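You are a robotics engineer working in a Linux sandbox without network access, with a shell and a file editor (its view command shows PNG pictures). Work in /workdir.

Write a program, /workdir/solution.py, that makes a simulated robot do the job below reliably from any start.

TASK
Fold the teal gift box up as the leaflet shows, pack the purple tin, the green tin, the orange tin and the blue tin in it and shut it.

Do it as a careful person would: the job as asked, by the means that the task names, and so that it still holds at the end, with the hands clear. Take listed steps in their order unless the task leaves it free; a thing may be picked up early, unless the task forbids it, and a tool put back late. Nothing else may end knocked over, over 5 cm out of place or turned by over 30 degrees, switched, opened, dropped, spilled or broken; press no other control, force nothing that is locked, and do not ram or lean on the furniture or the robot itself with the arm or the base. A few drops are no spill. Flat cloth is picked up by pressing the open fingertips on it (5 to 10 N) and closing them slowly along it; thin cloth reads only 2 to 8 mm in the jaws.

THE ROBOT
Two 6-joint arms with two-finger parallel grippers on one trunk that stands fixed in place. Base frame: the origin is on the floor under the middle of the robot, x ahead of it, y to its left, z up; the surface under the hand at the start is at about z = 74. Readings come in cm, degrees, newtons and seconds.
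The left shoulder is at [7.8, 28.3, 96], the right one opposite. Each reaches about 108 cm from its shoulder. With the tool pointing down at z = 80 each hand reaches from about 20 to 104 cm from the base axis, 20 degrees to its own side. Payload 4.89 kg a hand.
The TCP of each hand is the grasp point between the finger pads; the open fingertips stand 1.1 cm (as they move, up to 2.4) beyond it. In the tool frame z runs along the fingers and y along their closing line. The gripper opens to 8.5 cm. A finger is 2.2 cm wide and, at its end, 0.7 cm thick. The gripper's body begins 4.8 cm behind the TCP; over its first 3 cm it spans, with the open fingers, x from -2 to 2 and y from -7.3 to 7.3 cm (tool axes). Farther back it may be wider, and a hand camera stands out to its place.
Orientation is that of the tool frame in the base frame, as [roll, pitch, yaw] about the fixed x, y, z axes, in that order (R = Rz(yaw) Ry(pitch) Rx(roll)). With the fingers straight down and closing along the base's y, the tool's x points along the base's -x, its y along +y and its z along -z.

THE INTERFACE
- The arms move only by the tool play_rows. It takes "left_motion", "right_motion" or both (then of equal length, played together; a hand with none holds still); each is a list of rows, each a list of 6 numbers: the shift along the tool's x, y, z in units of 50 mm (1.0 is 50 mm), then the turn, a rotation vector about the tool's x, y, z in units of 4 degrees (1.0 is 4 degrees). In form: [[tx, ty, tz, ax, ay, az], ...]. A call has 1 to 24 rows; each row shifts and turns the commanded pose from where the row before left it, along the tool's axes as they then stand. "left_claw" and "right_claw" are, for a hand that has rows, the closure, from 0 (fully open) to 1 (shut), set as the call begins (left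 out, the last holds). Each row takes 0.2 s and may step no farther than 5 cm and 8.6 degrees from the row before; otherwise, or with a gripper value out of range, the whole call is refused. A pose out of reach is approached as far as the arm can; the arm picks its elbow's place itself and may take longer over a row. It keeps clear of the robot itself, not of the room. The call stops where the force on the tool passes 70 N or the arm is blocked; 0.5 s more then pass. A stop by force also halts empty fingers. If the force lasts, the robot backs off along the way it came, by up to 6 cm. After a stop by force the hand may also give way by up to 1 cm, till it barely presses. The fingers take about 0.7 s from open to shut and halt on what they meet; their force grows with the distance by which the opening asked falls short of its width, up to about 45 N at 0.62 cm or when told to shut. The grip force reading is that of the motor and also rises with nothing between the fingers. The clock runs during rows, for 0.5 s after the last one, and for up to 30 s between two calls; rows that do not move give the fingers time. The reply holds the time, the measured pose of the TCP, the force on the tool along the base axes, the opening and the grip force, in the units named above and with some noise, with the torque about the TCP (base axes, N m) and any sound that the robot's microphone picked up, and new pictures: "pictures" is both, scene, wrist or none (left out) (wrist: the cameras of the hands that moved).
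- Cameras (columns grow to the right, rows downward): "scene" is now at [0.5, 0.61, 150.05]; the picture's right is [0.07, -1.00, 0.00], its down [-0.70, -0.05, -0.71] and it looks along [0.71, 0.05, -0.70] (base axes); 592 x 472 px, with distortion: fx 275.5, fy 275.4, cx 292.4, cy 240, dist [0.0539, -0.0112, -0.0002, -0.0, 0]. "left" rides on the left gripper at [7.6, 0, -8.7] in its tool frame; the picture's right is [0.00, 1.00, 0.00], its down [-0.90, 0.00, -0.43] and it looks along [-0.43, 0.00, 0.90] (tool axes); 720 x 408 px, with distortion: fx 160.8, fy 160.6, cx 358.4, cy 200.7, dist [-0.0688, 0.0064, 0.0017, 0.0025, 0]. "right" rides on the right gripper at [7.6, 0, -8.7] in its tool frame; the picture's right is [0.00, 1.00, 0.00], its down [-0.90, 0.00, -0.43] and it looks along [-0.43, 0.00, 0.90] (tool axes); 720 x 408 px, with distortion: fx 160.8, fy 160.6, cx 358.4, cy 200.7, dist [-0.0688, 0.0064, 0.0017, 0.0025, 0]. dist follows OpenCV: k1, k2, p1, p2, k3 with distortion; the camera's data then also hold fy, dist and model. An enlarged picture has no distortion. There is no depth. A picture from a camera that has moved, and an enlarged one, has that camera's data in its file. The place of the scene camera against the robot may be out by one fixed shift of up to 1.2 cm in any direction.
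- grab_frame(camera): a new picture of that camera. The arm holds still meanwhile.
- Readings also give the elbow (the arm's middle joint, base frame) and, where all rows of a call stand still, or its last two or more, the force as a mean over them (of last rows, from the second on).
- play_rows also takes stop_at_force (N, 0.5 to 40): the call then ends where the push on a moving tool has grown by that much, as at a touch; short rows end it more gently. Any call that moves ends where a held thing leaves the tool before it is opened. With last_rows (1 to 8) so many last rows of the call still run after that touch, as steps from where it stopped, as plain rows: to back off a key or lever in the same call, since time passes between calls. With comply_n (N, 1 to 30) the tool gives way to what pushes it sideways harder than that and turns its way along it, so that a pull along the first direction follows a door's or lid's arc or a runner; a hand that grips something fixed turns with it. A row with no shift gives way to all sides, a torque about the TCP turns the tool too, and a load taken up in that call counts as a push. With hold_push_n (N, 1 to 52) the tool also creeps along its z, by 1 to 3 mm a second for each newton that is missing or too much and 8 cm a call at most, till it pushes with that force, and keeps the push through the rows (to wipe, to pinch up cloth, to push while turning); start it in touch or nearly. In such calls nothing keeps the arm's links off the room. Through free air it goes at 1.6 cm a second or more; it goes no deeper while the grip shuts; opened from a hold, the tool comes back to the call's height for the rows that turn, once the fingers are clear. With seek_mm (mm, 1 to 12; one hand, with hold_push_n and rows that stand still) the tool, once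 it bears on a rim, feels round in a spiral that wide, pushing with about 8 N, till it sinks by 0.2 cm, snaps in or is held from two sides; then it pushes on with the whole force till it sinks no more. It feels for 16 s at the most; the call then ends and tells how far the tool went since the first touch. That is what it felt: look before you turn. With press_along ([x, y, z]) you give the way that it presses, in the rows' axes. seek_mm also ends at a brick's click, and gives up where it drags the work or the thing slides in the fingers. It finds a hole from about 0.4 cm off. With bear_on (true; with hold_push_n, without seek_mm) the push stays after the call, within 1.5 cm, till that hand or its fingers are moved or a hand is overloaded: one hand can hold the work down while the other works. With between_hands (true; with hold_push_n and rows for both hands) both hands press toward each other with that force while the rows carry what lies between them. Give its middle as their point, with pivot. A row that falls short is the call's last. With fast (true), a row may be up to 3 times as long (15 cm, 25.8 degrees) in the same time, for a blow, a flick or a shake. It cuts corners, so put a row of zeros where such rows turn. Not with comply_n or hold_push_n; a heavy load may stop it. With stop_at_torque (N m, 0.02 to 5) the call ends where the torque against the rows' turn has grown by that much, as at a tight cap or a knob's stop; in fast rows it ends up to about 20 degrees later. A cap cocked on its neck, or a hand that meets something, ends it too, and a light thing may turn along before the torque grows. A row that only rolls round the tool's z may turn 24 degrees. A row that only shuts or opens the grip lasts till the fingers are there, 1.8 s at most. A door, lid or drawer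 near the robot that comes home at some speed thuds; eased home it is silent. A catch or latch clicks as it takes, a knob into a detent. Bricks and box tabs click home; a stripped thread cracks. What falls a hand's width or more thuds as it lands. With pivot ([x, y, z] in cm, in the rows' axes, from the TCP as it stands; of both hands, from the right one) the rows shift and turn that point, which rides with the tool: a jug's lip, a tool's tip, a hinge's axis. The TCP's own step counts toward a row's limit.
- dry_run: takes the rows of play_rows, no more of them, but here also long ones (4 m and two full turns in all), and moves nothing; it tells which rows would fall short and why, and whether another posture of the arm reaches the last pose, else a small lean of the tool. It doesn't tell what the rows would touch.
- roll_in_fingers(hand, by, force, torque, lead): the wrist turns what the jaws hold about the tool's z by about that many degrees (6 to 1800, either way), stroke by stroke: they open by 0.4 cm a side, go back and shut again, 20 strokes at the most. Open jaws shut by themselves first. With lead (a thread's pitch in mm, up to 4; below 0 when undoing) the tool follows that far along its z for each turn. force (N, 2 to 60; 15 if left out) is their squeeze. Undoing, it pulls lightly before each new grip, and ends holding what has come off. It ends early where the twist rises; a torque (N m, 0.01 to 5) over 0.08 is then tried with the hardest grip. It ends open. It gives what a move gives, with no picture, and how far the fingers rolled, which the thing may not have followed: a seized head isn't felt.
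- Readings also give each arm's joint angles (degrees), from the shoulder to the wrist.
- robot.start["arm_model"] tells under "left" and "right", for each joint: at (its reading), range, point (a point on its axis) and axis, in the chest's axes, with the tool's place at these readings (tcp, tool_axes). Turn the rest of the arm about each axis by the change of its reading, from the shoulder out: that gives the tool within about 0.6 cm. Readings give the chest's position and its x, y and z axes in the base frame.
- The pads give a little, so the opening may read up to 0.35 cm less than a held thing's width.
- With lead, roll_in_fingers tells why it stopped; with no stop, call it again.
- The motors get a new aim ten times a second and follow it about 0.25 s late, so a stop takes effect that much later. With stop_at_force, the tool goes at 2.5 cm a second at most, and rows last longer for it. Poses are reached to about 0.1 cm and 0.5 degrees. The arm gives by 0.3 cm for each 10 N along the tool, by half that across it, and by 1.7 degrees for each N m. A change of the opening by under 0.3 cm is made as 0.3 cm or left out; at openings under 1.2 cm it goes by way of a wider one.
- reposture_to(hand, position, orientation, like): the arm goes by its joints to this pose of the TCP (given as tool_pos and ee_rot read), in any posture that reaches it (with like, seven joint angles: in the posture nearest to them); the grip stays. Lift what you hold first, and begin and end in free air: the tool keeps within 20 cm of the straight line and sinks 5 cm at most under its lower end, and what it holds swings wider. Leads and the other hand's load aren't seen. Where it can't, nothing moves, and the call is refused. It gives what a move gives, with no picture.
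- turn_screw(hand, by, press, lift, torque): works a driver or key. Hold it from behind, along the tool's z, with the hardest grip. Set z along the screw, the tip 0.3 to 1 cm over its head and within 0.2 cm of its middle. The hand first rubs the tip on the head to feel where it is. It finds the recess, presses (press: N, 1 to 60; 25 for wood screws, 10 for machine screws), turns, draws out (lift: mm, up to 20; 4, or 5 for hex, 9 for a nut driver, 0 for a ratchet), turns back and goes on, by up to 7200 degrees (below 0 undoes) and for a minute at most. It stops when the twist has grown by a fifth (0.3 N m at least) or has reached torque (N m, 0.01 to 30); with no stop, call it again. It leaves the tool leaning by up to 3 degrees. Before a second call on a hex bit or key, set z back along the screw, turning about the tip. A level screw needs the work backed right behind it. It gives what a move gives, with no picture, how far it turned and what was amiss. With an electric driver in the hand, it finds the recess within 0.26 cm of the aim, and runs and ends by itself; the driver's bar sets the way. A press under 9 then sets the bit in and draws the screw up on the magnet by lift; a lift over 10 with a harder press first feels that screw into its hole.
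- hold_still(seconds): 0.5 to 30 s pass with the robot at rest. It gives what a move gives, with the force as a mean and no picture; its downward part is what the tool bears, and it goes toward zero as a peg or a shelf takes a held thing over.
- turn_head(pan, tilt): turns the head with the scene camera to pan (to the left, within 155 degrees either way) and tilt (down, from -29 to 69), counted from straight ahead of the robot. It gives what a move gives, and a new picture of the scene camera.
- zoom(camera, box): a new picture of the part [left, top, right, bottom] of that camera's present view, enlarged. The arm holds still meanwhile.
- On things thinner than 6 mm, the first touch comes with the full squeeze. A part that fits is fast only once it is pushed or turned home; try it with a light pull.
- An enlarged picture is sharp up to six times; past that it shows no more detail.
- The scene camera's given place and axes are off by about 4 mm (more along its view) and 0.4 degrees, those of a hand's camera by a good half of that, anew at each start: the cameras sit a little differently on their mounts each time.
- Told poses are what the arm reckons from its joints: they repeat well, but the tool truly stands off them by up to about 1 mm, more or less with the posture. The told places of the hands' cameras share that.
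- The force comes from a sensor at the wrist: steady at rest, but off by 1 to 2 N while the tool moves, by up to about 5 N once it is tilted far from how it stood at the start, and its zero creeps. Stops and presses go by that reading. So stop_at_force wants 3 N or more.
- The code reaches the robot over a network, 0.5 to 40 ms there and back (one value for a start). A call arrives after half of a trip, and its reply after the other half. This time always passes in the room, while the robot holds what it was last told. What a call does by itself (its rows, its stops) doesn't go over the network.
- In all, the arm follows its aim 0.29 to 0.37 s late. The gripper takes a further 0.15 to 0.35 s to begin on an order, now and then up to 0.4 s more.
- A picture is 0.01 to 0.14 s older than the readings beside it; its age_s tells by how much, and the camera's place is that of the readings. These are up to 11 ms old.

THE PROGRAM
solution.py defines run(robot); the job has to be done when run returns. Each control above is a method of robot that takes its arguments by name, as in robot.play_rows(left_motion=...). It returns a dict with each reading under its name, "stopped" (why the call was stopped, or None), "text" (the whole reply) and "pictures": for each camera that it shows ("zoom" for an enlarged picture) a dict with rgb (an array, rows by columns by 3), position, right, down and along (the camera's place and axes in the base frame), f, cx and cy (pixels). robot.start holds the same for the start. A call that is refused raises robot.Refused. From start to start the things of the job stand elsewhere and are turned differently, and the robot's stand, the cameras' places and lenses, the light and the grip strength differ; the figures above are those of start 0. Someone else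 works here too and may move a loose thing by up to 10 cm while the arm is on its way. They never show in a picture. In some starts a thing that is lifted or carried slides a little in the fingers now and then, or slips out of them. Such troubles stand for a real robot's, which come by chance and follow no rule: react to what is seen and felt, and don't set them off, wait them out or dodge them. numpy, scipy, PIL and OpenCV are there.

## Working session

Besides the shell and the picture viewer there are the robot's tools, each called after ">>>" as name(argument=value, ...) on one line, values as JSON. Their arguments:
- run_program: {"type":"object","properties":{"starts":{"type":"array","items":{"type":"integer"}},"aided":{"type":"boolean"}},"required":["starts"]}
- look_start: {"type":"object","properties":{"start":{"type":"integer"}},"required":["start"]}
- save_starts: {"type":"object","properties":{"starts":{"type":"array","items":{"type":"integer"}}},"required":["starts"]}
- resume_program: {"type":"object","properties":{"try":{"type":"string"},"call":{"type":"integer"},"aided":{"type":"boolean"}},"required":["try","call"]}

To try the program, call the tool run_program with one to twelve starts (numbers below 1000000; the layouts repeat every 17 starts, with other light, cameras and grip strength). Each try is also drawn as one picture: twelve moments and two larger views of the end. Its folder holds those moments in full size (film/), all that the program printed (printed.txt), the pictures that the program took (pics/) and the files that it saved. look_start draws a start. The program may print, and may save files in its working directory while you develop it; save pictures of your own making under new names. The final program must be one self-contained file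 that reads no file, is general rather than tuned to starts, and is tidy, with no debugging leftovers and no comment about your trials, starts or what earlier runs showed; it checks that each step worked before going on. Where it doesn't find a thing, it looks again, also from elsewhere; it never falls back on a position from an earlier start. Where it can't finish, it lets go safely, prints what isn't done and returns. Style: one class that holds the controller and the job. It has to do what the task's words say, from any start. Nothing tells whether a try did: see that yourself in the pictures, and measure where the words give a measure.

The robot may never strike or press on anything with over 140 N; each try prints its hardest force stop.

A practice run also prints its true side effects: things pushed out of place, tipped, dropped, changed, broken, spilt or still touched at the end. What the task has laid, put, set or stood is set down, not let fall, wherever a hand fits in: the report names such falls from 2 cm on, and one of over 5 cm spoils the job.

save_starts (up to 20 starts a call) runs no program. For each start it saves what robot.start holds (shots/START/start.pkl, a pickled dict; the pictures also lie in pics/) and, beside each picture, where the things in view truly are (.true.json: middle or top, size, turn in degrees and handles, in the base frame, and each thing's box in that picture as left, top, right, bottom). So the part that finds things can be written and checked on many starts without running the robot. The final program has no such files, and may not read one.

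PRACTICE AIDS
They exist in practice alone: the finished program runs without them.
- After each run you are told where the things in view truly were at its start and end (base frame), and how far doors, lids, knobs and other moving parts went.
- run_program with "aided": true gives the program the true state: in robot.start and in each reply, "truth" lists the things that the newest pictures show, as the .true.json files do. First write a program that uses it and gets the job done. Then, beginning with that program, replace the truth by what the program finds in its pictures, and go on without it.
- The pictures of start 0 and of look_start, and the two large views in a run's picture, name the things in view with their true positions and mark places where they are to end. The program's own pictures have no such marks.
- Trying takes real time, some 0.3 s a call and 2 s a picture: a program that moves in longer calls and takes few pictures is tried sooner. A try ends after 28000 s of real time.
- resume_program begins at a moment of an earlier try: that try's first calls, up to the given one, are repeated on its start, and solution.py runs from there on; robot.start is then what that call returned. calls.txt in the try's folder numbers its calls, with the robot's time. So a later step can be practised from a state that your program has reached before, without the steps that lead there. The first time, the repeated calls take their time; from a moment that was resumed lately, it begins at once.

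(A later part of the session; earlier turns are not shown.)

```bash
cd /workdir; cat dev/base.py dev/f1.py dev/f2.py dev/r.py
```

```text
import numpy as np, pickle, cv2, time
from scipy.spatial.transform import Rotation as Rot
np.set_printoptions(precision=2,floatmode='fixed', suppress=True, linewidth=200)
UP=np.array([0,0,1.])
def unit(v):
    v=np.asarray(v,float); return v/np.linalg.norm(v)
def rot(axis,deg): return Rot.from_rotvec(unit(axis)*np.radians(deg)).as_matrix()
def frame(z,y=None,x=None):
    z=unit(z)
    if y is not None:
        y=np.asarray(y,float); y=unit(y-z*(y@z)); x=np.cross(y,z)
    else:
        x=np.asarray(x,float); x=unit(x-z*(x@z)); y=np.cross(z,x)
    return np.column_stack([x,y,z])
DOWN=frame([0,0,-1],[0,1,0])
class Base:
    def __init__(s,robot):
        s.robot=robot; s.r=robot.start; s.truth={}; s.cmd={}
        s.take(robot.start)
        s.cams={c:s.robot.start['pictures'].get(c) or s.robot.grab_frame(camera=c)['pictures'][c] for c in ('scene','left','right')}
        for h in('left','right'): s.cmd[h]=s.pose(h)
    def take(s,r):
        if 'left_tool_pos' in r and 'right_tool_pos' in r: s.r=r
        else: s.r={**s.r,**r}
        for t in r.get('truth',[]) or []: s.truth[t['name'].replace('teal gift box ','')]=t
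        return r
    def pose(s,h):
        return np.array(s.r[h+'_tool_pos'],float), Rot.from_euler('xyz',s.r[h+'_ee_rot'],degrees=True).as_matrix()
    def force(s,h): return np.array(s.r[h+'_ft_force'],float)
    def rows(s,a,b,n):
        (p0,R0),(p1,R1)=a,b
        w=Rot.from_matrix(R0.T@R1).as_rotvec()/n
        out=[];R=R0
        for i in range(n):
            out.append([*map(float,R.T@(p1-p0)/n/5),*map(float,np.degrees(w)/4)])
            R=R@Rot.from_rotvec(w).as_matrix()
        return out
    def path(s,paths,step=3.0,turn=8.0,claw={},hold=0,measured=False,**kw):
        """paths: hand -> list of (p,R)"""
        cur={h:(s.pose(h) if measured else s.cmd[h]) for h in paths}
        rows={h:[] for h in paths}
        N=max(len(v) for v in paths.values())
        for i in range(N):
            nxt={h:(np.array(v[min(i,len(v)-1)][0],float),v[min(i,len(v)-1)][1]) for h,v in paths.items()}
            n=1
            for h in paths:
                d=np.linalg.norm(nxt[h][0]-cur[h][0]); a=np.degrees(Rot.from_matrix(cur[h][1].T@nxt[h][1]).magnitude())
                n=max(n,int(np.ceil(d/step-1e-6)),int(np.ceil(a/turn-1e-6)))
            for h in paths: rows[h]+=s.rows(cur[h],nxt[h],n)
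            cur=nxt
        for h in paths: rows[h]+=[[0.]*6]*hold
        T=len(rows[h]); pics=kw.pop('pictures',None)
        for i in range(0,T,24):
            a={h+'_motion':rows[h][i:i+24] for h in paths}
            a.update({h+'_claw':float(c) for h,c in claw.items()})
            if pics and i+24>=T: a['pictures']=pics
            r=s.take(s.robot.play_rows(**a,**kw))
            if r['stopped']:
                if 'as much as was asked' not in r['stopped']: print('  stopped:',r['stopped'])
                for h in paths: s.cmd[h]=s.pose(h)
                return r
            if 'out of reach' in r['text']:
                print('  short:',[l for l in r['text'].split('\n') if 'out of reach' in l])
                for h in paths: s.cmd[h]=s.pose(h)
                return r
        for h in paths: s.cmd[h]=cur[h]
        return r
    def go(s,h,p,R=None,claw=None,**kw):
        return s.path({h:[(p,s.cmd[h][1] if R is None else R)]},claw={} if claw is None else {h:claw},**kw)
    def by(s,h,d,**kw): return s.go(h,s.cmd[h][0]+np.array(d,float),**kw)
    def say(s,tag,*hs):
        for h in hs or('left','right'):
            print(f"{tag} t={s.r['clock']:.0f} {h[0]} p={s.pose(h)[0]} cmd={s.cmd[h][0]} F={s.force(h)} w={s.r[h+'_width']} g={s.r[h+'_finger_force']}")
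    def angles(s):
        return ' '.join(f"{k}={t['now']:.0f}" for k,t in s.truth.items() if 'now' in t and abs(t['now'])>0.5)
    def boxframe(s):
        t=s.truth['teal gift box']; s.C=np.array([*t['centre'][:2],74.]); s.B=rot(UP,t['yaw'])
    def W(s,x,y,z): return s.C+s.B@np.array([x,y,z],float)
    def D(s,x,y,z): return s.B@np.array([x,y,z],float)
    def aim(s,cam,p,half=40,aspect=0.8):
        """zoom about a world point"""
        if cam=='scene': c=s.cams['scene']; o=np.array(c['position']); M=np.array([c['right'],c['down'],c['along']])
        else:
            c=s.cams[cam]; q,R=s.pose(cam); o=q+R@[7.6,0,-8.7]; M=np.array([[0,1,0],[-.9026,0,-.4305],[-.4305,0,.9026]])@R.T; aspect=0.567
        v=M@(np.array(p)-o); u=c['cx']+c['f']*v[0]/v[2]; w=c['cy']+c['f']*v[1]/v[2]
        return s.take(s.robot.zoom(camera=cam,box=[int(u-half),int(w-half*aspect),int(u+half),int(w+half*aspect)]))

    def park(s,h): return s.go(h,[50,45 if h=='left' else -45,102],DOWN,step=4.5)

    def boxpose(s):
        t=s.truth['teal gift box']; return f"{t['centre']} {t['yaw']} {t['tilt']}"
    def rep(s,tag,h):
        print(f"{tag} t={s.r['clock']:.0f} {h[0]} tip={s.B.T@(s.pose(h)[0]+s.pose(h)[1][:,2]*tiplen(s.r[h+'_width'])-s.C)} F={s.B.T@np.array(s.r.get(h+'_mean force',s.force(h)))} w={s.r[h+'_width']} oF={s.B.T@s.force('left' if h=='right' else 'right')} | {s.angles()} {s.boxpose()}")
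def tiplen(w): return float(np.interp(w,[0,2.12,4.23,6.44,8.53],[2.36,2.38,2.19,1.77,1.1]))
def tip(p,R,w=0): return np.array(p)-R[:,2]*tiplen(w)
def bear(b,h,n,rows=6):
    R=b.cmd[h][1]
    r=b.take(b.robot.play_rows(**{h+'_motion':[[0]*6]*rows},hold_push_n=n,bear_on=True,press_along=list(map(float,R.T@[0,0,-1]))))
    return r
def sind(a): return np.sin(np.radians(a))
def cosd(a): return np.cos(np.radians(a))
class Fold(Base):
    F,K='right','left'
    def mean(s,h): return np.array(s.r.get(h+'_mean force',s.force(h)),float)
    def A(s,k): return s.truth[k]['now'] if k in s.truth else float('nan')
    def show(s,p=None,half=45):
        s.aim('scene',s.W(0,0,2) if p is None else p,half)
    def hold(s,h,x,y,lean,w=6.4,n=35,z=.27,high=8):
        D,W=s.D,s.W; sg=np.sign(lean)
        R=rot(D(1,0,0),-lean)@frame([0,0,-1],x=D(0,sg,0))
        s.go(h,tip(W(x,y,high),R,w),R,claw=1-w/8.53,step=4.5)
        s.go(h,tip(W(x,y,z+1.1*sind(abs(lean))+.1),R,w)); bear(s,h,n)
    def crack(s,h,H,u,L,R,N=19,Fz=7,amax=40,shrink=.1,rows=5,high=7,tries=3):
        off=R[:,2]*tiplen(0)-u*.7
        E=H+u*L; E[2]=74
        s.go(h,E+u*1.0+UP*high-off,R,claw=1,step=4.5)
        s.go(h,E+u*1.0+UP*.6-off,hold=2); F0=s.mean(h)
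        s.path({h:[(E+u*1.0-UP*Fz/21-off,R),(E-u*.3-UP*Fz/21-off,R)]},step=.6,hold=2)
        log=''
        for i in range(6):
            F=s.mean(h)-F0; q=s.pose(h)[0]+off-E
            log+=f" (N{F@u:.0f} Z{F[2]:.0f} u{q@u:.2f} z{q[2]:.2f})"
            if F@u>N-2 and F[2]>Fz*.5: break
            s.by(h,-u*np.clip((N-F@u)/18,-.3,.6)-UP*np.clip((Fz-F[2])/21,-.3,.4),hold=2)
        p0=s.cmd[h][0].copy(); p0[2]=s.pose(h)[0][2]
        r=lambda a:L-shrink*min(1,a/20)
        P=[(p0+UP*r(a)*sind(a)-u*(L-r(a)*cosd(a)),R) for a in amax*np.linspace(0,1,rows)]
        s.path({h:P},hold=2); F=s.mean(h)-F0
        print(f"  crack{log} -> N{F@u:.1f} Z{F[2]:.1f}",s.angles())
        if F@u<4:
            assert tries>1
            s.by(h,u*3+UP); return s.crack(h,H,u,L,R,N+2,Fz+3,amax,shrink,rows,3,tries-1)
        return q@u,F0
    def onface(s,P,u,a,L,R,gap=0,over=1.45):
        """tool position with the shut fingers' back on a panel that hinges at P and stands at angle a"""
        d=u*cosd(a)+UP*sind(a); n=u*sind(a)-UP*cosd(a)
        if a<=90: t=P+d*L+n*(.135+gap)+u*1.4-UP*over
        else:
            f=min((-1.4*u+.55*UP,-.7*u),key=lambda f:f@n)
            t=P+d*(L-over+.55)+n*(.135+gap)-f
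        t[2]=max(t[2],74.4)
        return tip(t,R)
    def onside(s,H,u,a,L,R,over=1.2):
        d=u*cosd(a)+UP*sind(a); n=u*sind(a)-UP*cosd(a)
        t=H+d*L+n*.135+u*1.1-UP*over if a<=90 else H+d*(L-over)+n*.135+u*1.1
        return tip(t,R)
    def flap(s,h,H,u,L,cam,top,wait,name,N=19,shift=0,cam2=None,firm=0):
        R=frame([0,0,-1],x=cam)
        m,F0=s.crack(h,H,u,L,R,N,amax=40)
        H=H+u*(m+.15)+cam*shift
        R2=frame([0,0,-1],x=cam2)
        at=lambda a:s.onside(H,u,a,L,R2)
        P=lambda r,z:tip(H+u*(r+1.1)+UP*(z-.135),R2)
        s.path({h:[(P(L+1,2),R),(P(L+1,2),R2)]},turn=8.5); print('  cracked',s.A(name))
        s.path({h:[(P(L+.5,.15),R2),(P(L-.3,.15),R2),(P(L-.9,.15),R2),(P(L-1,.6),R2)]+[(at(a),R2) for a in np.linspace(45,top,9)]},hold=2); print('  top:',s.A(name),s.B.T@(s.mean(h)-F0))
        while top<175 and firm and np.linalg.norm(s.mean(h)-F0)<firm:
            top+=4; s.go(h,at(top),hold=2); print('  firm',top,s.A(name),s.B.T@(s.mean(h)-F0),s.A(name.replace('side','front ear')))
        if wait: s.take(s.robot.hold_still(seconds=wait)); print('  held',s.A(name),s.B.T@(s.mean(h)-F0))
        s.path({h:[(at(a),R2) for a in np.linspace(top,60,6)]+[(at(60)+u*.5+UP*4,R2)]}); print('  rest:',s.A(name),s.angles(),s.boxpose(),s.r['clock'])
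    def side(s,sx,top=140,wait=8,firm=10.5):
        s.boxframe()
        s.flap(s.F,s.W(sx*8.1,-.5,.135),s.D(sx,0,0),4.35,s.D(0,-1,0),top,wait,('left' if sx<0 else 'right')+' side',shift=2,cam2=s.D(-1,0,0),firm=firm)
    def ear(s,h,sx,sy,top=150,wait=3):
        s.boxframe(); D,W=s.D,s.W
        sn='left' if sx<0 else 'right'; name=sn+(' front ear' if sy<0 else ' back ear')
        a=s.A(sn+' side'); z=2.3
        assert a>55
        R=frame([0,0,-1],x=D(0,sy,0))
        H=W(sx*(8.1+3.0/np.tan(np.radians(a))),sy*8.4,z)
        def at(e,gap=0):
            d=D(-sx*sind(e),sy*cosd(e),0); n=D(sx*cosd(e),sy*sind(e),0)
            hw=1.1*abs(n@R[:,0])+1.3*abs(n@R[:,1])
            return tip(H+d*3.4+n*(hw+.135+gap),R)
        s.go(h,at(0,1.3)+UP*5,R,claw=1,step=4.5)
        s.go(h,at(0,1.3),hold=2); F0=s.mean(h)
        s.path({h:[(at(e),R) for e in np.linspace(0,top,13)]},hold=2); print('  ear top:',s.A(name),s.B.T@(s.mean(h)-F0),s.A(sn+' side'))
        if wait: s.take(s.robot.hold_still(seconds=wait))
        s.path({h:[(at(e),R) for e in np.linspace(top,65,6)]+[(at(65)+UP*5,R)]}); print('  rest:',s.angles(),s.boxpose(),s.r['clock'])
    def chain(s,H,u,t1,b):
        d=lambda a:u*cosd(a)+UP*sind(a)
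        return H+4.35*d(t1)+.6*d(t1+min(90,.6*b))
    def fa(s): return ' '.join(f"{s.A(k):.0f}" for k in('front wall','wall top','inner wall'))+' | '+' '.join(f"{s.A(k):.0f}" for k in('left side','right side','left front ear','right front ear'))
    def front(s):
        s.boxframe(); D,W=s.D,s.W; h=s.F
        u=D(0,-1,0); H=W(0,-8.65,.135); R=frame([0,0,-1],x=D(-1,0,0)); R2=frame([0,0,-1],x=u)
        m,F0=s.crack(h,H+u*4.35,u,4.8,R,N=19,amax=42)
        H=H+u*(m+.15)
        P=lambda r,z:tip(H+u*(r+1.1)+UP*(z-.135),R2)
        at=lambda t1,b,o=1.2:s.onside(s.chain(H,u,t1,b),u,t1+b,4.2,R2,o)
        s.path({h:[(P(10.2,2.5),R),(P(10.2,2.5),R2)]},turn=8.5); print('  cracked',s.fa())
        s.path({h:[(P(9.7,.15),R2),(P(8.9,.15),R2),(P(8.2,.15),R2),(P(8.0,.7),R2)]},hold=2); print('  in',s.B.T@(s.mean(h)-F0),s.fa())
        for seg in ([(5,42,2),(15,42,2.3),(30,40,2.3)],[(45,35,2.3),(60,28,2.2)],[(75,20,2),(88,15,1.8)],[(90,30,1.6),(90,50,1.4),(90,70,1.3)]):
            s.path({h:[(at(*v),R2) for v in seg]},step=.8,hold=2); print('  ',seg[-1],s.B.T@(s.mean(h)-F0),s.fa(),s.boxpose())
    def roll(s):
        s.boxframe(); D,W=s.D,s.W; h=s.F
        def st(w,yI,z,lam,hold=1,**k):
            R=frame(D(0,sind(lam),-cosd(lam)),x=D(-1,0,0))
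            r=s.go(h,tip(W(0,yI-w/2*cosd(lam),z-w/2*sind(lam)),R,w),R,claw=1-w/8.53,step=.6,hold=hold,**k)
            print(f"  w{w} y{yI} z{z}",s.r[h+'_width'],s.r[h+'_finger_force'],s.B.T@s.mean(h),s.fa(),s.boxpose(),[l for l in r['text'].split('\n') if 'sound' in l or 'click' in l])
        st(0,-6.0,6.0,12,turn=8.5)
        for w in (1.7,3.4,5.0): st(w,-5.9+.4*w/5,6.1,15)
        st(5.0,-5.4,5.5,30,turn=5); st(5.0,-6.0,5.2,33); st(5.0,-6.7,4.8,35); s.show(W(0,-5,2),30)
        st(4.3,-6.6,3.9,28); st(3.3,-6.9,3.0,20); s.show(W(0,-5,2),30)
        st(2.3,-7.2,2.2,10); st(1.5,-7.5,1.8,3); s.show(W(0,-5,2),30)
        R=frame([0,0,-1],x=D(-1,0,0))
        r=s.go(h,tip(W(0,-8.4,1.8),R,1),R,claw=1,hold=4); print(s.r[h+'_width'],s.B.T@s.mean(h),s.fa(),r['text'][-200:])
        for i in range(4):
            r=s.by(h,-UP*.3,hold=2); print(s.r[h+'_width'],s.B.T@s.mean(h),s.fa(),r['text'].split('head pan')[1])
        r=s.by(h,UP*.3,hold=4,claw=.6); print(s.r[h+'_width'],s.B.T@s.mean(h),s.fa(),r['text'].split('head pan')[1])
        s.show(W(0,-5,2),30)
class Fold2(Fold):
    def ear(s,h,sx,sy,top=150,wait=3,z=1.2,r=4.0,lean=13):
        s.boxframe(); D,W=s.D,s.W
        sn='left' if sx<0 else 'right'; name=sn+(' front ear' if sy<0 else ' back ear')
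        a=s.A(sn+' side'); assert a>55
        H=W(sx*(8.1+z/np.tan(np.radians(a))),sy*8.4,z)
        def at(e,gap=0,up=0):
            d=D(-sx*sind(e),sy*cosd(e),0); n=D(sx*cosd(e),sy*sind(e),0)
            R=frame(-UP*cosd(lean)-n*sind(lean),x=D(-1,0,0))
            hw=1.1*abs(n@R[:,0])+1.25*abs(n@R[:,1])
            return tip(H+d*r+n*(hw+.135+gap)+UP*up,R),R
        s.path({h:[at(0,1.5,6)]},claw={h:1},step=4.5)
        s.path({h:[at(0,1.5)]},hold=2); F0=s.mean(h)
        for e0,e1 in((0,30),(30,70),(70,top)):
            s.path({h:[at(e) for e in np.linspace(e0,e1,int((e1-e0)/12)+2)]},hold=2); print('  ear',e1,s.A(name),s.B.T@(s.mean(h)-F0),s.A(sn+' side'))
        if wait: s.take(s.robot.hold_still(seconds=wait))
        s.path({h:[at(e) for e in np.linspace(top,65,6)]+[at(65,0,5)]}); print('  rest:',s.angles(),s.boxpose(),s.r['clock'])
    def snd(s,r): return [l for l in r['text'].split('\n') if 'sound' in l or 'click' in l or 'hear' in l]
    def press(s):
        s.boxframe(); D,W=s.D,s.W; h=s.F; u=D(0,-1,0)
        s.rep('now',h); F0=np.zeros(3)
        def st(y,z,lam=0):
            R=frame(D(0,sind(lam),-cosd(lam)),x=u)
            r=s.go(h,tip(W(0,y,z)+R[:,0]*1.1,R),R,step=.5,hold=2); print(f'  y{y} z{z}',s.B.T@s.mean(h),s.fa(),s.snd(r))
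        st(-6.8,5.6); st(-7.0,5.0); st(-7.1,4.5); st(-7.1,4.0); st(-7.1,3.5);st(-7.1,3.0); s.rep('now',h); s.show(W(0,-5,2),30)
    def st(s,w,yI,z,lam,hold=1,**k):
        D,W=s.D,s.W; h=s.F
        R=frame(D(0,sind(lam),-cosd(lam)),x=D(-1,0,0))
        r=s.go(h,tip(W(0,yI-w/2*cosd(lam),z-w/2*sind(lam)),R,w),R,claw=1-w/8.53,step=.6,hold=hold,**k)
        print(f"  w{w} y{yI} z{z}",s.r[h+'_width'],s.r[h+'_finger_force'],s.B.T@s.mean(h),s.fa(),s.snd(r))
    def roll2(s):
        s.boxframe(); D,W=s.D,s.W; h=s.F; st=s.st
        s.go(h,tip(W(0,-7.8,5.0),s.cmd[h][1]),hold=2); print(s.fa())
        st(0,-7.0,5.1,12,turn=8.5)
        for w in (1.7,3.4,5.0): st(w,-7.0+.6*w/5,5.1,15)
        st(5.0,-6.4,4.8,30,turn=5); st(5.0,-6.5,4.4,35); s.show(W(0,-5,2),30)
        st(4.3,-6.5,3.7,28); st(3.3,-6.9,2.9,20)
        st(2.3,-7.2,2.2,10); st(1.5,-7.5,1.8,3); s.show(W(0,-5,2),30)
        R=frame([0,0,-1],x=D(-1,0,0))
        r=s.go(h,tip(W(0,-8.4,1.8),R,1),R,claw=1,hold=4); print(s.r[h+'_width'],s.B.T@s.mean(h),s.fa(),s.snd(r))
        for i in range(3):
            r=s.by(h,-UP*.3,hold=2); print(s.r[h+'_width'],s.B.T@s.mean(h),s.fa(),s.snd(r))
        r=s.by(h,UP*.3,hold=4,claw=.6); print(s.r[h+'_width'],s.B.T@s.mean(h),s.fa(),s.snd(r))
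        s.show(W(0,-5,2),30)
    def roll3(s):
        s.boxframe(); D,W=s.D,s.W; h=s.F; st=s.st
        st(4.0,-5.6,2.2,0); st(4.0,-5.3,0.9,0,hold=3); s.show(W(0,-5,2),30)
        for w in (2.6,2.0,1.5,1.0,0.5,0):
            st(w,-8.95+max(w,.9),0.9+(2.6-w)*.15,0,hold=3)
        s.show(W(0,-5,2),30)
        for i in range(2):
            r=s.by(h,-UP*.3,hold=2); print(s.r[h+'_width'],s.B.T@s.mean(h),s.fa(),s.snd(r))
        r=s.by(h,UP*.3,hold=4,claw=.5); print(s.r[h+'_width'],s.B.T@s.mean(h),s.fa(),s.snd(r))
        s.show(W(0,-5,2),30)
    def home(s):
        s.boxframe(); D,W=s.D,s.W; h=s.F
        R=s.cmd[h][1]
        s.go(h,tip(W(0,-8.3,6.5),R)); s.go(h,tip(W(0,-8.3,5.2),R),claw=1,hold=4)
        for z in (4.2,3.6,3.0,2.5,5.5):
            r=s.go(h,tip(W(0,-8.3,z),R),hold=2,step=.5); print(z,s.B.T@s.mean(h),s.fa(),repr(r['text'].split('head pan')[1]),r['text'][:80].split('\n')[0])
        s.go(h,tip(W(0,-20,14),R)); s.show(W(0,-5,2),30)
    def unhold(s,h):
        p,R=s.pose(h); s.cmd[h]=(p,R)
        for i in range(3):
            r=s.go(h,p+UP*8)
            if not r['stopped']: break
    def wing(s,sx,top=170,wait=8):
        s.boxframe()
        s.flap(s.K,s.W(sx*7.75,23,.135),s.D(sx,0,0),3.5,s.D(0,1,0),top,wait,('left' if sx<0 else 'right')+' lid wing',N=21,cam2=s.D(-1,0,0),firm=9)
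    def lidflap(s,top=170,wait=8):
        s.boxframe()
        s.flap(s.K,s.W(0,29.25,.135),s.D(0,1,0),3.35,s.D(-1,0,0),top,wait,'lid flap',N=21,cam2=s.D(0,1,0),firm=9)
    def la(s): return ' '.join(f"{s.A(k):.0f}" for k in('back wall','lid','lid flap','left lid wing','right lid wing','left back ear','right back ear'))+' '+s.boxpose()
    def holdfront(s,n=20,lam=35):
        s.boxframe(); D,W=s.D,s.W; h=s.F
        R=frame(D(0,sind(lam),-cosd(lam)),x=D(0,-1,0))
        at=lambda z:tip(W(0,-8.785,z)+R[:,0]*.55,R)
        s.go(h,at(12),R,claw=1); s.go(h,at(4.9))
        r=s.take(s.robot.play_rows(**{h+'_motion':[[0]*6]*6},hold_push_n=n,bear_on=True,press_along=list(map(float,R.T@D(0,sind(15),-cosd(15))))))
        s.rep('front',h)
    def raiselid(s):
        s.boxframe(); D,W=s.D,s.W; h=s.K; u=D(0,1,0)
        R=frame([0,0,-1],x=u); H=W(0,8.65,.135); L=20.6+.135
        at=lambda a,pre,over:tip(H+u*(L*cosd(a)+1.1-pre)+UP*(L*sind(a)-over),R)
        s.go(h,at(0,-1.5,-6),R,claw=1); s.go(h,at(0,-1.5,0),hold=2); F0=s.mean(h)
        s.go(h,at(0,.4,0),hold=2); print(s.B.T@(s.mean(h)-F0),s.la())
        s.path({h:[(at(a,.4,o),R) for a,o in((3,.1),(6,.3),(10,.6),(15,1.2))]},hold=2); print(s.B.T@(s.mean(h)-F0),s.la())
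        for seg in((20,30,40),(50,60,70),(80,90,95)):
            s.path({h:[(at(a,0,2),R) for a in seg]},hold=2); print(s.B.T@(s.mean(h)-F0),s.la())
        s.show(W(0,5,8),60)
        H=W(0,8.65,4.485)
        for seg in((100,110,120),(130,140,150),(160,),(165,),(170,),(175,),(178,),(180,),(182,)):
            r=s.path({h:[(s.onside(H,u,a,16.25,R,3),R) for a in seg]},hold=2); print(seg,s.B.T@(s.mean(h)-F0),s.la(),s.snd(r))
            if seg[-1] in(150,170,182): s.show(W(0,0,4),40)
    def raiselid(s):
        s.boxframe(); D,W=s.D,s.W; h=s.K; u=D(0,1,0)
        H=W(0,8.65,.135); L=20.6+.135
        def at(a,lam,over,pre,up=0):
            R=frame(-UP*cosd(lam)-u*sind(lam),x=u)
            C=H+(u*cosd(a)+UP*sind(a))*(L-pre)+UP*up
            return tip(C+R[:,2]*over+R[:,0]*1.1,R),R
        def on(H,a,r,lam):
            R=frame(-UP*cosd(lam)-u*sind(lam),x=u)
            return tip(H+(u*cosd(a)+UP*sind(a))*r+(u*sind(a)-UP*cosd(a))*.135+R[:,0]*1.1,R),R
        s.path({h:[at(0,0,0,-1.5,6)]},claw={h:1}); s.path({h:[at(0,0,0,-1.5)]},hold=2); F0=s.mean(h)
        s.path({h:[at(0,0,0,.35)]},hold=2); print(s.B.T@(s.mean(h)-F0),s.la())
        for seg in([(3,10,.1,.35),(6,25,.3,.3)],[(9,40,1.2,.1),(12,45,2.5,0)],[(20,45,3.3,0),(30,45,3.5,.1),(40,45,3.5,.1)]):
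            s.path({h:[at(*v) for v in seg]},hold=2); print(s.B.T@(s.mean(h)-F0),s.la())
        for seg in([(50,17,45),(60,16.5,45),(70,16,35)],[(80,16,25),(90,16,15),(100,16,10)],[(110,16,0)]):
            s.path({h:[on(H,*v) for v in seg]},hold=2); print(s.B.T@(s.mean(h)-F0),s.la())
        s.show(W(0,5,8),60)
        H=W(0,8.65,4.485)
        for seg in((120,),(130,140,150),(160,),(165,),(170,),(175,),(178,),(180,),(182,)):
            r=s.path({h:[on(H,a,13,0) for a in seg]},hold=2); print(seg,s.B.T@(s.mean(h)-F0),s.la(),s.snd(r))
            if seg[-1] in(150,170,182): s.show(W(0,0,4),40)
    def must(s,paths,**k):
        for i in range(4):
            r=s.path(paths,**k)
            if 'out of reach' in r['text']: raise RuntimeError('reach')
            if not r['stopped']: return r
            if 'left the tool' not in r['stopped']: raise RuntimeError(r['stopped'])
            paths={h:v[-1:] for h,v in paths.items()}
        return r
    def raiselid(s):
        s.boxframe(); D,W=s.D,s.W; h=s.K; u=D(0,1,0)
        H=W(0,8.65,.135); L=20.6
        def at(a,lam,pull=0,up=0):
            R=frame(-UP*cosd(lam)+u*sind(lam),x=D(-1,0,0))
            C=H+(u*cosd(a)+UP*sind(a))*(L+pull)+UP*up
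            return tip(C-R[:,2]*.8,R),R
        def on(H,a,r,lam):
            R=frame(-UP*cosd(lam)-u*sind(lam),x=u)
            return tip(H+(u*cosd(a)+UP*sind(a))*r+(u*sind(a)-UP*cosd(a))*.135+R[:,0]*1.1,R),R
        s.must({h:[at(0,8,0,5)]},claw={h:.55}); s.must({h:[at(0,8)]},hold=2); F0=s.mean(h)
        s.must({h:[at(0,8)]},claw={h:1},hold=4); print(s.r[h+'_width'],s.B.T@(s.mean(h)-F0),s.la())
        for seg in((5,10,15),(25,35),(45,55)):
            s.must({h:[at(a,8+a*.8,.15) for a in seg]},hold=2); print(s.r[h+'_width'],s.B.T@(s.mean(h)-F0),s.la())
        s.must({h:[at(a,8+a*.8) for a in(45,35,25)]}); s.must({h:[at(25,28)]},claw={h:.55},hold=3); s.must({h:[at(25,28,0,6)]}); print(s.la())
        s.must({h:[on(H,25,27,50)]},claw={h:1}); s.must({h:[on(H,10,22,50),on(H,13,17,50)]},hold=2); F0=s.mean(h)
        for seg in([(25,17,50),(40,17,48)],[(50,17,45),(60,16.5,45),(70,16,35)],[(80,16,25),(90,16,15),(100,16,10)],[(110,16,0)]):
            s.must({h:[on(H,*v) for v in seg]},hold=2); print(s.B.T@(s.mean(h)-F0),s.la())
        s.show(W(0,5,8),60)
        H=W(0,8.65,4.485)
        for seg in((120,),(130,140,150),(160,),(165,),(170,),(175,),(178,),(180,),(182,)):
            r=s.must({h:[on(H,a,13,0) for a in seg]},hold=2); print(seg,s.B.T@(s.mean(h)-F0),s.la(),s.snd(r))
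            if seg[-1] in(150,170,182): s.show(W(0,0,4),40)
    def on(s,H,a,r,lam):
        u=s.D(0,1,0); R=frame(-UP*cosd(lam)-u*sind(lam),x=u)
        return tip(H+(u*cosd(a)+UP*sind(a))*r+(u*sind(a)-UP*cosd(a))*.135+R[:,0]*1.1,R),R
    def raiselid(s):
        s.boxframe(); D,W=s.D,s.W; h=s.K; u=D(0,1,0); on=s.on
        H=W(0,8.65,.135); L=20.6
        def at(a,lam,pull=0,up=0):
            R=frame(-UP*cosd(lam)+u*sind(lam),x=D(-1,0,0))
            C=H+(u*cosd(a)+UP*sind(a))*(L+pull)+UP*up
            return tip(C-R[:,2]*.8,R),R
        s.must({h:[at(0,10,0,5)]},claw={h:.55}); s.must({h:[at(0,10)]},hold=2); F0=s.mean(h)
        s.must({h:[at(0,10)]},claw={h:1},hold=4); print(s.r[h+'_width'],s.B.T@(s.mean(h)-F0),s.la())
        for seg in((5,10,15),(25,35),(45,55)):
            s.must({h:[at(a,10+a,.35) for a in seg]},hold=2); print(s.r[h+'_width'],s.B.T@(s.mean(h)-F0),s.la())
        s.take(s.robot.hold_still(seconds=2))
        s.must({h:[at(a,10+a) for a in(45,35,25)]}); s.must({h:[at(25,35)]},claw={h:.55},hold=3); s.must({h:[at(25,35,0,6)]}); print(s.la())
        s.must({h:[on(H,25,27,55)]},claw={h:1}); s.must({h:[on(H,10,22,55)]},hold=2); F0=s.mean(h)
        for seg in([(14,15,55)],[(25,14,55),(40,14.5,52)],[(50,15,48),(60,15.5,45),(70,16,35)],[(80,16.5,25),(90,17,15),(100,17.5,10)]):
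            s.must({h:[on(H,*v) for v in seg]},hold=2); print(s.B.T@(s.mean(h)-F0),s.la())
        s.show(W(0,5,8),60)
        s.take(s.robot.hold_still(seconds=2))
        s.must({h:[on(H,*v) for v in[(80,16.5,25),(60,16.5,45),(45,17,50),(40,24,50)]]}); print(s.la())
    def close(s):
        s.boxframe(); D,W=s.D,s.W; h=s.K; u=D(0,1,0); on=s.on
        H=W(0,8.65,.135)
        s.must({h:[on(H,35,20,50),on(H,42,13.5,50)]},hold=2); F0=s.mean(h)
        for seg in([(55,13.3,48),(70,13.5,35)],[(80,13.7,25),(90,14,15),(100,14.3,10)]):
            s.must({h:[on(H,*v) for v in seg]},hold=2); print(s.B.T@(s.mean(h)-F0),s.la())
        H=W(0,8.65,4.485)
        for seg in((115,),(125,),(135,),(145,),(155,),(165,),(170,),(175,),(178,),(180,),(182,)):
            r=s.must({h:[on(H,a,10.2+(a-105)*.03,0) for a in seg]},hold=2); print(seg,s.B.T@(s.mean(h)-F0),s.la(),s.snd(r))
            if seg[-1] in(145,170,182): s.show(W(0,0,4),40)
    def raiselid(s,psi=50):
        s.boxframe(); D,W=s.D,s.W; h=s.K
        H=W(0,8.65,.135); es=D(0,1,0); ed=D(sind(10),0,cosd(10))
        back=es*cosd(psi)+ed*sind(psi); R0=frame(-back,x=es*sind(psi)-ed*cosd(psi))
        def at(a,out=0):
            T=rot(D(1,0,0),a); R=T@R0
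            return tip(H+T@(D(-7.75,13.85,0)+ed*1.5+back*out),R),R
        s.must({h:[at(0,7)]},claw={h:.6}); s.must({h:[at(0)]},hold=2); F0=s.mean(h)
        s.must({h:[at(0)]},claw={h:1},hold=4); print(s.r[h+'_width'],s.B.T@(s.mean(h)-F0),s.la())
        for seg in((8,16,24,32,40),(48,56,64,72,80),(88,)):
            s.must({h:[at(a) for a in seg]},hold=2); print(s.r[h+'_width'],s.B.T@(s.mean(h)-F0),s.la())
        s.show(W(0,5,8),60)
        s.must({h:[at(a) for a in(80,72,64,56,48,42)]}); s.must({h:[at(42)]},claw={h:.6},hold=3); s.must({h:[at(42,7)]}); print(s.la())
    def close(s):
        s.boxframe(); D,W=s.D,s.W; h=s.K; u=D(0,1,0); on=s.on
        H=W(0,8.65,.135); a0=s.A('back wall')
        s.must({h:[(s.cmd[h][0]+UP*4+u*12,s.cmd[h][1]),on(H,a0-8,27,55)]},claw={h:1})
        s.must({h:[on(H,a0-16,22,55),on(H,a0-12,13.5,55)]},hold=2); F0=s.mean(h); print(s.la())
        for seg in([(a0,13,55),(60,13.2,48),(70,13.4,38)],[(80,13.6,28),(90,13.8,18),(100,14,10)]):
            s.must({h:[on(H,*v) for v in seg]},hold=2); print(s.B.T@(s.mean(h)-F0),s.la())
        H=W(0,8.65,4.485)
        for seg in((115,),(125,),(135,),(145,),(155,),(165,),(170,),(175,),(178,),(180,),(182,)):
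            r=s.must({h:[on(H,a,10.+(a-105)*.03,0) for a in seg]},hold=2); print(seg,s.B.T@(s.mean(h)-F0),s.la(),s.snd(r))
            if seg[-1] in(145,170,182): s.show(W(0,0,4),40)
    def guide(s,lam,sink,x=2,e=1.2):
        D,W=s.D,s.W
        R=frame(D(0,sind(lam),-cosd(lam)),x=D(0,-1,0))
        return tip(W(x,-8.785,4.62-sink)+R[:,0]*(1.1-e),R),R
    def close(s):
        s.boxframe(); D,W=s.D,s.W; h=s.K; u=D(0,1,0); F=s.F
        on=lambda H,*v:s.on(H+D(-2,0,0),*v)
        s.must({F:[s.guide(35,-7)]},claw={F:1}); s.must({F:[s.guide(35,-.5),s.guide(35,.7)]},hold=2); s.rep('guide',F)
        H=W(0,8.65,.135); a0=s.A('back wall')
        s.must({h:[(s.cmd[h][0]+UP*4+u*12,s.cmd[h][1]),on(H,a0-8,27,55)]},claw={h:1})
        s.must({h:[on(H,a0-16,22,55),on(H,a0-12,13.5,55)]},hold=2); F0=s.mean(h); print(s.la())
        s.must({h:[on(H,*v) for v in[(a0,13,55),(60,13.2,48),(70,13.4,40),(80,13.6,35),(90,13.8,35),(100,14,35)]]},hold=2); print(s.B.T@(s.mean(h)-F0),s.la())
        H=W(0,8.65,4.485)
        def lid(a):
            R=frame(-UP*cosd(35)-u*sind(35),x=u); n=u*sind(a)-UP*cosd(a)
            c=min((R[:,0]*1.1,-R[:,0]*1.1),key=lambda c:c@n)
            return tip(H+D(-2,0,0)+(u*cosd(a)+UP*sind(a))*(10+(a-105)*.015)+n*.135-c,R),R
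        s.must({h:[lid(a) for a in(115,125,135,145,152,158)]},hold=2); print(s.B.T@(s.mean(h)-F0),s.la()); s.show(W(0,-3,6),35)
        s.must({F:[s.guide(l,.8) for l in(28,21,14,7,0)]},hold=2); s.rep('guide',F); s.show(W(0,-3,6),35)
        for a in(163,168,173):
            s.must({h:[lid(a)]},hold=2); print(a,s.B.T@(s.mean(h)-F0),s.la())
        s.show(W(0,-3,6),35)
        s.must({F:[s.guide(l,.8) for l in(7,14,21,28)]+[s.guide(35,-7)]})
        for a in(177,180,183,186):
            r=s.must({h:[lid(a)]},hold=2); print(a,s.B.T@(s.mean(h)-F0),s.la(),s.snd(r))
        s.must({h:[lid(178),lid(140)]}); s.show(W(0,-3,6),35); print(s.la())
        for i in range(3):
            s.take(s.robot.hold_still(seconds=10)); s.show(W(0,-3,6),35); print(s.A('lid'),s.la())
def run(robot):
    b=Fold2(robot); b.boxframe()
    b.flap(b.K,b.W(0,29.25,.135),b.D(0,1,0),3.35,b.D(-1,0,0),100,0,'lid flap',N=21,cam2=b.D(0,1,0))
    b.unhold('right'); b.hold('right',2,0,-35,w=4.5,n=30,high=10); b.raiselid()
    b.unhold('right'); b.close()
```

>>> resume_program(try="038_start3", call=169, aided=true)

```text
start 3: the program ran to its end; ended at 409 s after 54 calls; force stops 0; side effects: none; picture: runs/048_start3/film.png
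truly, at the start (base frame, cm): teal gift box middle [71.8, -8.5, 74.1], turned -13.0 degrees; purple tin middle [61.8, -35.0, 75.1], turned 94.0 degrees; teal gift box inside top [71.8, -8.3, 74.3], turned -13.0 degrees; green tin middle [78.5, 32.1, 75.1], turned -63.0 degrees; orange tin middle [86.6, -34.6, 75.1], turned -85.0 degrees; blue tin middle [89.0, 24.0, 75.1], turned -32.0 degrees; teal gift box left lid wing middle [67.7, 14.5, 74.1], turned to 0.0 degrees (shut 90.0, open 0.0); teal gift box lid flap middle [79.0, 21.6, 74.1], turned to 0.0 degrees (shut 90.0, open 0.0); teal gift box lid middle [76.7, 12.1, 74.1], turned to 0.0 degrees (shut 90.0, open 0.0); teal gift box left front ear middle [59.2, -16.8, 74.1], turned to -0.0 degrees (shut 90.0, open 0.0); teal gift box inner wall middle [68.1, -23.8, 74.1], turned to 0.0 degrees (shut 90.0, open 0.0); teal gift box wall top middle [68.7, -21.4, 74.1], turned to -0.0 degrees (shut 90.0, open 0.0); teal gift box front wall middle [69.3, -19.0, 74.1], turned to -0.0 degrees (shut 90.0, open 0.0); teal gift box left back ear middle [64.3, 4.4, 74.1], turned to 0.0 degrees (shut 90.0, open 0.0); teal gift box right lid wing middle [85.9, 10.2, 74.1], turned to 0.0 degrees (shut 90.0, open 0.0); teal gift box back wall middle [74.3, 2.0, 74.1], turned to -0.0 degrees (shut 90.0, open 0.0)
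truly, at the end (base frame, cm): teal gift box middle [72.8, -8.6, 74.1], turned -13.0 degrees; purple tin middle [61.8, -35.0, 75.1], turned 94.0 degrees; teal gift box inside top [72.8, -8.5, 74.3], turned -13.0 degrees; green tin middle [75.8, 41.3, 75.1], turned -65.0 degrees; orange tin middle [86.6, -34.6, 75.1], turned -85.0 degrees; blue tin middle [89.0, 24.0, 75.1], turned -32.0 degrees; teal gift box lid middle [72.9, -8.0, 78.1], turned to 95.0 degrees (shut 90.0, open 0.0); teal gift box wall top middle [70.8, -16.8, 78.4], turned to 91.7 degrees (shut 90.0, open 0.0); teal gift box front wall middle [70.8, -17.1, 76.3], turned to 89.3 degrees (shut 90.0, open 0.0); teal gift box inner wall middle [70.9, -16.4, 76.3], turned to 87.4 degrees (shut 90.0, open 0.0); teal gift box left lid wing middle [65.7, -6.4, 76.5], turned to 99.4 degrees (shut 90.0, open 0.0); teal gift box lid flap middle [71.0, -16.0, 76.1], turned to 84.5 degrees (shut 90.0, open 0.0); teal gift box back wall middle [74.8, -0.1, 76.3], turned to 87.3 degrees (shut 90.0, open 0.0); teal gift box left side middle [64.8, -6.7, 76.3], turned to 89.6 degrees (shut 90.0, open 0.0); teal gift box left back ear middle [69.1, 0.8, 76.3], turned to 89.3 degrees (shut 90.0, open 0.0); teal gift box left front ear middle [65.5, -15.5, 76.3], turned to 89.5 degrees (shut 90.0, open 0.0)
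truly, parts that move: teal gift box left lid wing turns from 90 (shut) to 0 (open) degrees: 0 at the start, 0 to 167.3 on the way, 99.4 at the end; teal gift box lid flap turns from 90 (shut) to 0 (open) degrees: 0 at the start, 0 to 97 on the way, 84.5 at the end; teal gift box lid turns from 90 (shut) to 0 (open) degrees: 0 at the start, -1.8 to 95.1 on the way, 95 at the end; teal gift box left front ear turns from 90 (shut) to 0 (open) degrees: -0 at the start, -0 to 90.1 on the way, 89.5 at the end; teal gift box inner wall turns from 90 (shut) to 0 (open) degrees: 0 at the start, 0 to 87.4 on the way, 87.4 at the end; teal gift box wall top turns from 90 (shut) to 0 (open) degrees: -0 at the start, -0 to 92.3 on the way, 91.7 at the end; teal gift box front wall turns from 90 (shut) to 0 (open) degrees: -0 at the start, -0 to 90.6 on the way, 89.3 at the end; teal gift box left back ear turns from 90 (shut) to 0 (open) degrees: 0 at the start, -0.5 to 145.2 on the way, 89.3 at the end
z0.01) -> N13.9 Z7.8 left lid wing=100 right lid wing=102 left back ear=83 right back ear=81 lid flap=46 left side=89 right side=92 inner wall=87 wall top=92
  cracked 19.5
  top: 97.0 [0.74 4.77 0.30]
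  rest: 49.2 left lid wing=100 right lid wing=102 left back ear=83 right back ear=81 lid flap=49 left side=89 right side=92 inner wall=87 wall top=92 [72.7, -8.7, 74.2] -14.0 0 323.6
  stopped: stopped in row 3 (right hand): the held thing left the tool; the commanded pose is now the measured one
0.29 [-0.80 -0.34  0.80] 0 -0 49 100 102 83 81 [72.7, -8.7, 74.1] -14.0 0
0.29 [-0.53  1.00 -3.12] 39 2 49 100 102 83 85 [72.7, -8.7, 74.1] -14.0 0
0.29 [-2.02  0.60 -2.59] 80 -0 49 99 102 83 89 [72.7, -8.6, 74.1] -14.0 0
0.29 [-0.32  0.46 -0.61] 88 0 49 99 102 83 89 [72.7, -8.6, 74.1] -14.0 0
32 -1 49 100 102 84 83 [72.7, -8.6, 74.1] -14.0 0
  stopped: stopped in row 3 (right hand): the held thing left the tool; the commanded pose is now the measured one
guide t=352 r tip=[ 2.03 -8.76  4.47] F=[-1.65 -0.21 11.00] w=0.0 oF=[-0.27  0.66  0.80] | lid=-1 back wall=32 left lid wing=100 right lid wing=102 left back ear=84 right back ear=83 lid flap=49 left side=89 right side=89 inner wall=87 wall top=92 front wall=89 left front ear=90 [72.7, -8.7, 74.1] -14.0 0
31 -1 49 100 102 84 83 [72.7, -8.6, 74.1] -14.0 0
[-0.39  0.98  0.07] 91 14 49 100 102 84 83 [72.7, -8.6, 74.4] -14.0 1
[-0.27  0.53  0.38] 91 68 49 100 102 84 83 [72.7, -8.6, 74.1] -14.0 0
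guide t=364 r tip=[ 2.11 -8.79  4.53] F=[-2.48 -5.43 14.77] w=0.0 oF=[0.20 3.35 3.50] | lid=67 back wall=91 left lid wing=100 right lid wing=102 left back ear=84 right back ear=83 lid flap=93 left side=89 right side=90 inner wall=87 wall top=92 front wall=91 left front ear=90 [72.8, -8.6, 74.1] -14.0 0
163 [-0.69  2.81  2.82] 91 72 97 100 102 84 83 [72.8, -8.6, 74.1] -14.0 0
168 [-0.72  1.64  2.41] 91 78 96 100 102 84 83 [72.8, -8.6, 74.1] -14.0 0
173 [-0.28  0.38  1.40] 91 87 91 100 102 84 83 [72.8, -8.6, 74.1] -14.0 0
177 [-0.69  0.59  1.28] 91 90 88 100 101 84 83 [72.8, -8.6, 74.1] -13.0 0 []
180 [-0.34  0.66  0.96] 91 93 86 100 101 84 83 [72.8, -8.7, 74.1] -13.0 0 []
183 [-0.88 -0.53  3.06] 91 95 84 99 101 84 83 [72.8, -8.7, 74.1] -13.0 0 []
186 [-3.95 -0.18 13.60] 91 95 84 99 101 84 83 [72.8, -8.7, 74.1] -13.0 0 []
87 95 84 99 101 89 83 [72.8, -8.6, 74.1] -13.0 0
95.0 87 95 84 99 101 89 83 [72.8, -8.6, 74.1] -13.0 0
95.0 87 95 84 99 101 89 83 [72.8, -8.6, 74.1] -13.0 0
95.0 87 95 84 99 101 89 83 [72.8, -8.6, 74.1] -13.0 0
```

```bash
cd /workdir; ls runs/048_start3/pics | tail -20; cat dev/m.py; cat dev/kin.py; cat dev/mk.sh
```

```text
215_left.json
215_left.png
216_right.json
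216_right.png
238_zoom.json
238_zoom.png
251_zoom.json
251_zoom.png
253_zoom.json
253_zoom.png
257_zoom.json
257_zoom.png
264_zoom.json
264_zoom.png
267_zoom.json
267_zoom.png
269_zoom.json
269_zoom.png
272_zoom.json
272_zoom.png
#!/usr/bin/env python3
"""montage: m.py out cols scale files..."""
import sys
from PIL import Image, ImageDraw
out,cols,sc=sys.argv[1],int(sys.argv[2]),float(sys.argv[3]); fs=sys.argv[4:]
ims=[Image.open(f).convert('RGB') for f in fs]
ims=[i.resize((int(i.width*sc),int(i.height*sc)),Image.LANCZOS) for i in ims]
w=max(i.width for i in ims);h=max(i.height for i in ims)
W=Image.new('RGB',(w*cols,h*((len(ims)+cols-1)//cols)))
for k,(i,f) in enumerate(zip(ims,fs)):
    W.paste(i,((k%cols)*w,(k//cols)*h)); ImageDraw.Draw(W).text(((k%cols)*w+3,(k//cols)*h+3),f.split('/')[-1],fill=(255,255,0))
W.save(out)
class Kin:
    def __init__(s,model,chest):
        k=[0,1,3,4,5,6]
        s.at=np.array(model['at'])[k]; s.lim=np.array(model['range'])[k]
        s.pt=np.array(model['point'])[k]+chest; s.ax=np.array(model['axis'])[k]; s.ax/=np.linalg.norm(s.ax,axis=1)[:,None]
        s.tcp=np.array(model['tcp'])+chest; s.R0=Rot.from_matrix(np.array(model['tool_axes']).T).as_matrix()
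    def fk(s,q):
        R=np.eye(3);t=np.zeros(3);P=[];A=[]
        for i in range(6):
            p=R@s.pt[i]+t;a=R@s.ax[i];P.append(p);A.append(a)
            M=cv2.Rodrigues(a*np.radians(q[i]-s.at[i]))[0]
            R=M@R;t=M@(t-p)+p
        return R@s.tcp+t,R@s.R0,np.array(P),np.array(A)
    def ik(s,p,R,q,it=40):
        q=np.array(q,float)
        for _ in range(it):
            p1,R1,P,A=s.fk(q)
            e=np.r_[p-p1,20*cv2.Rodrigues(R@R1.T)[0].ravel()]
            n=np.linalg.norm(e)
            if n<0.02: break
            if n>15: e*=15/n
            J=np.vstack([np.cross(A,p1-P).T,20*A.T])
            q=q+np.degrees(J.T@np.linalg.solve(J@J.T+2*np.eye(6),e))
            q[2]=np.clip(q[2],*s.lim[2])
        return q,n
#!/bin/bash
cd /workdir/dev; cat "$@" > /workdir/solution.py; python3 -m py_compile /workdir/solution.py
```

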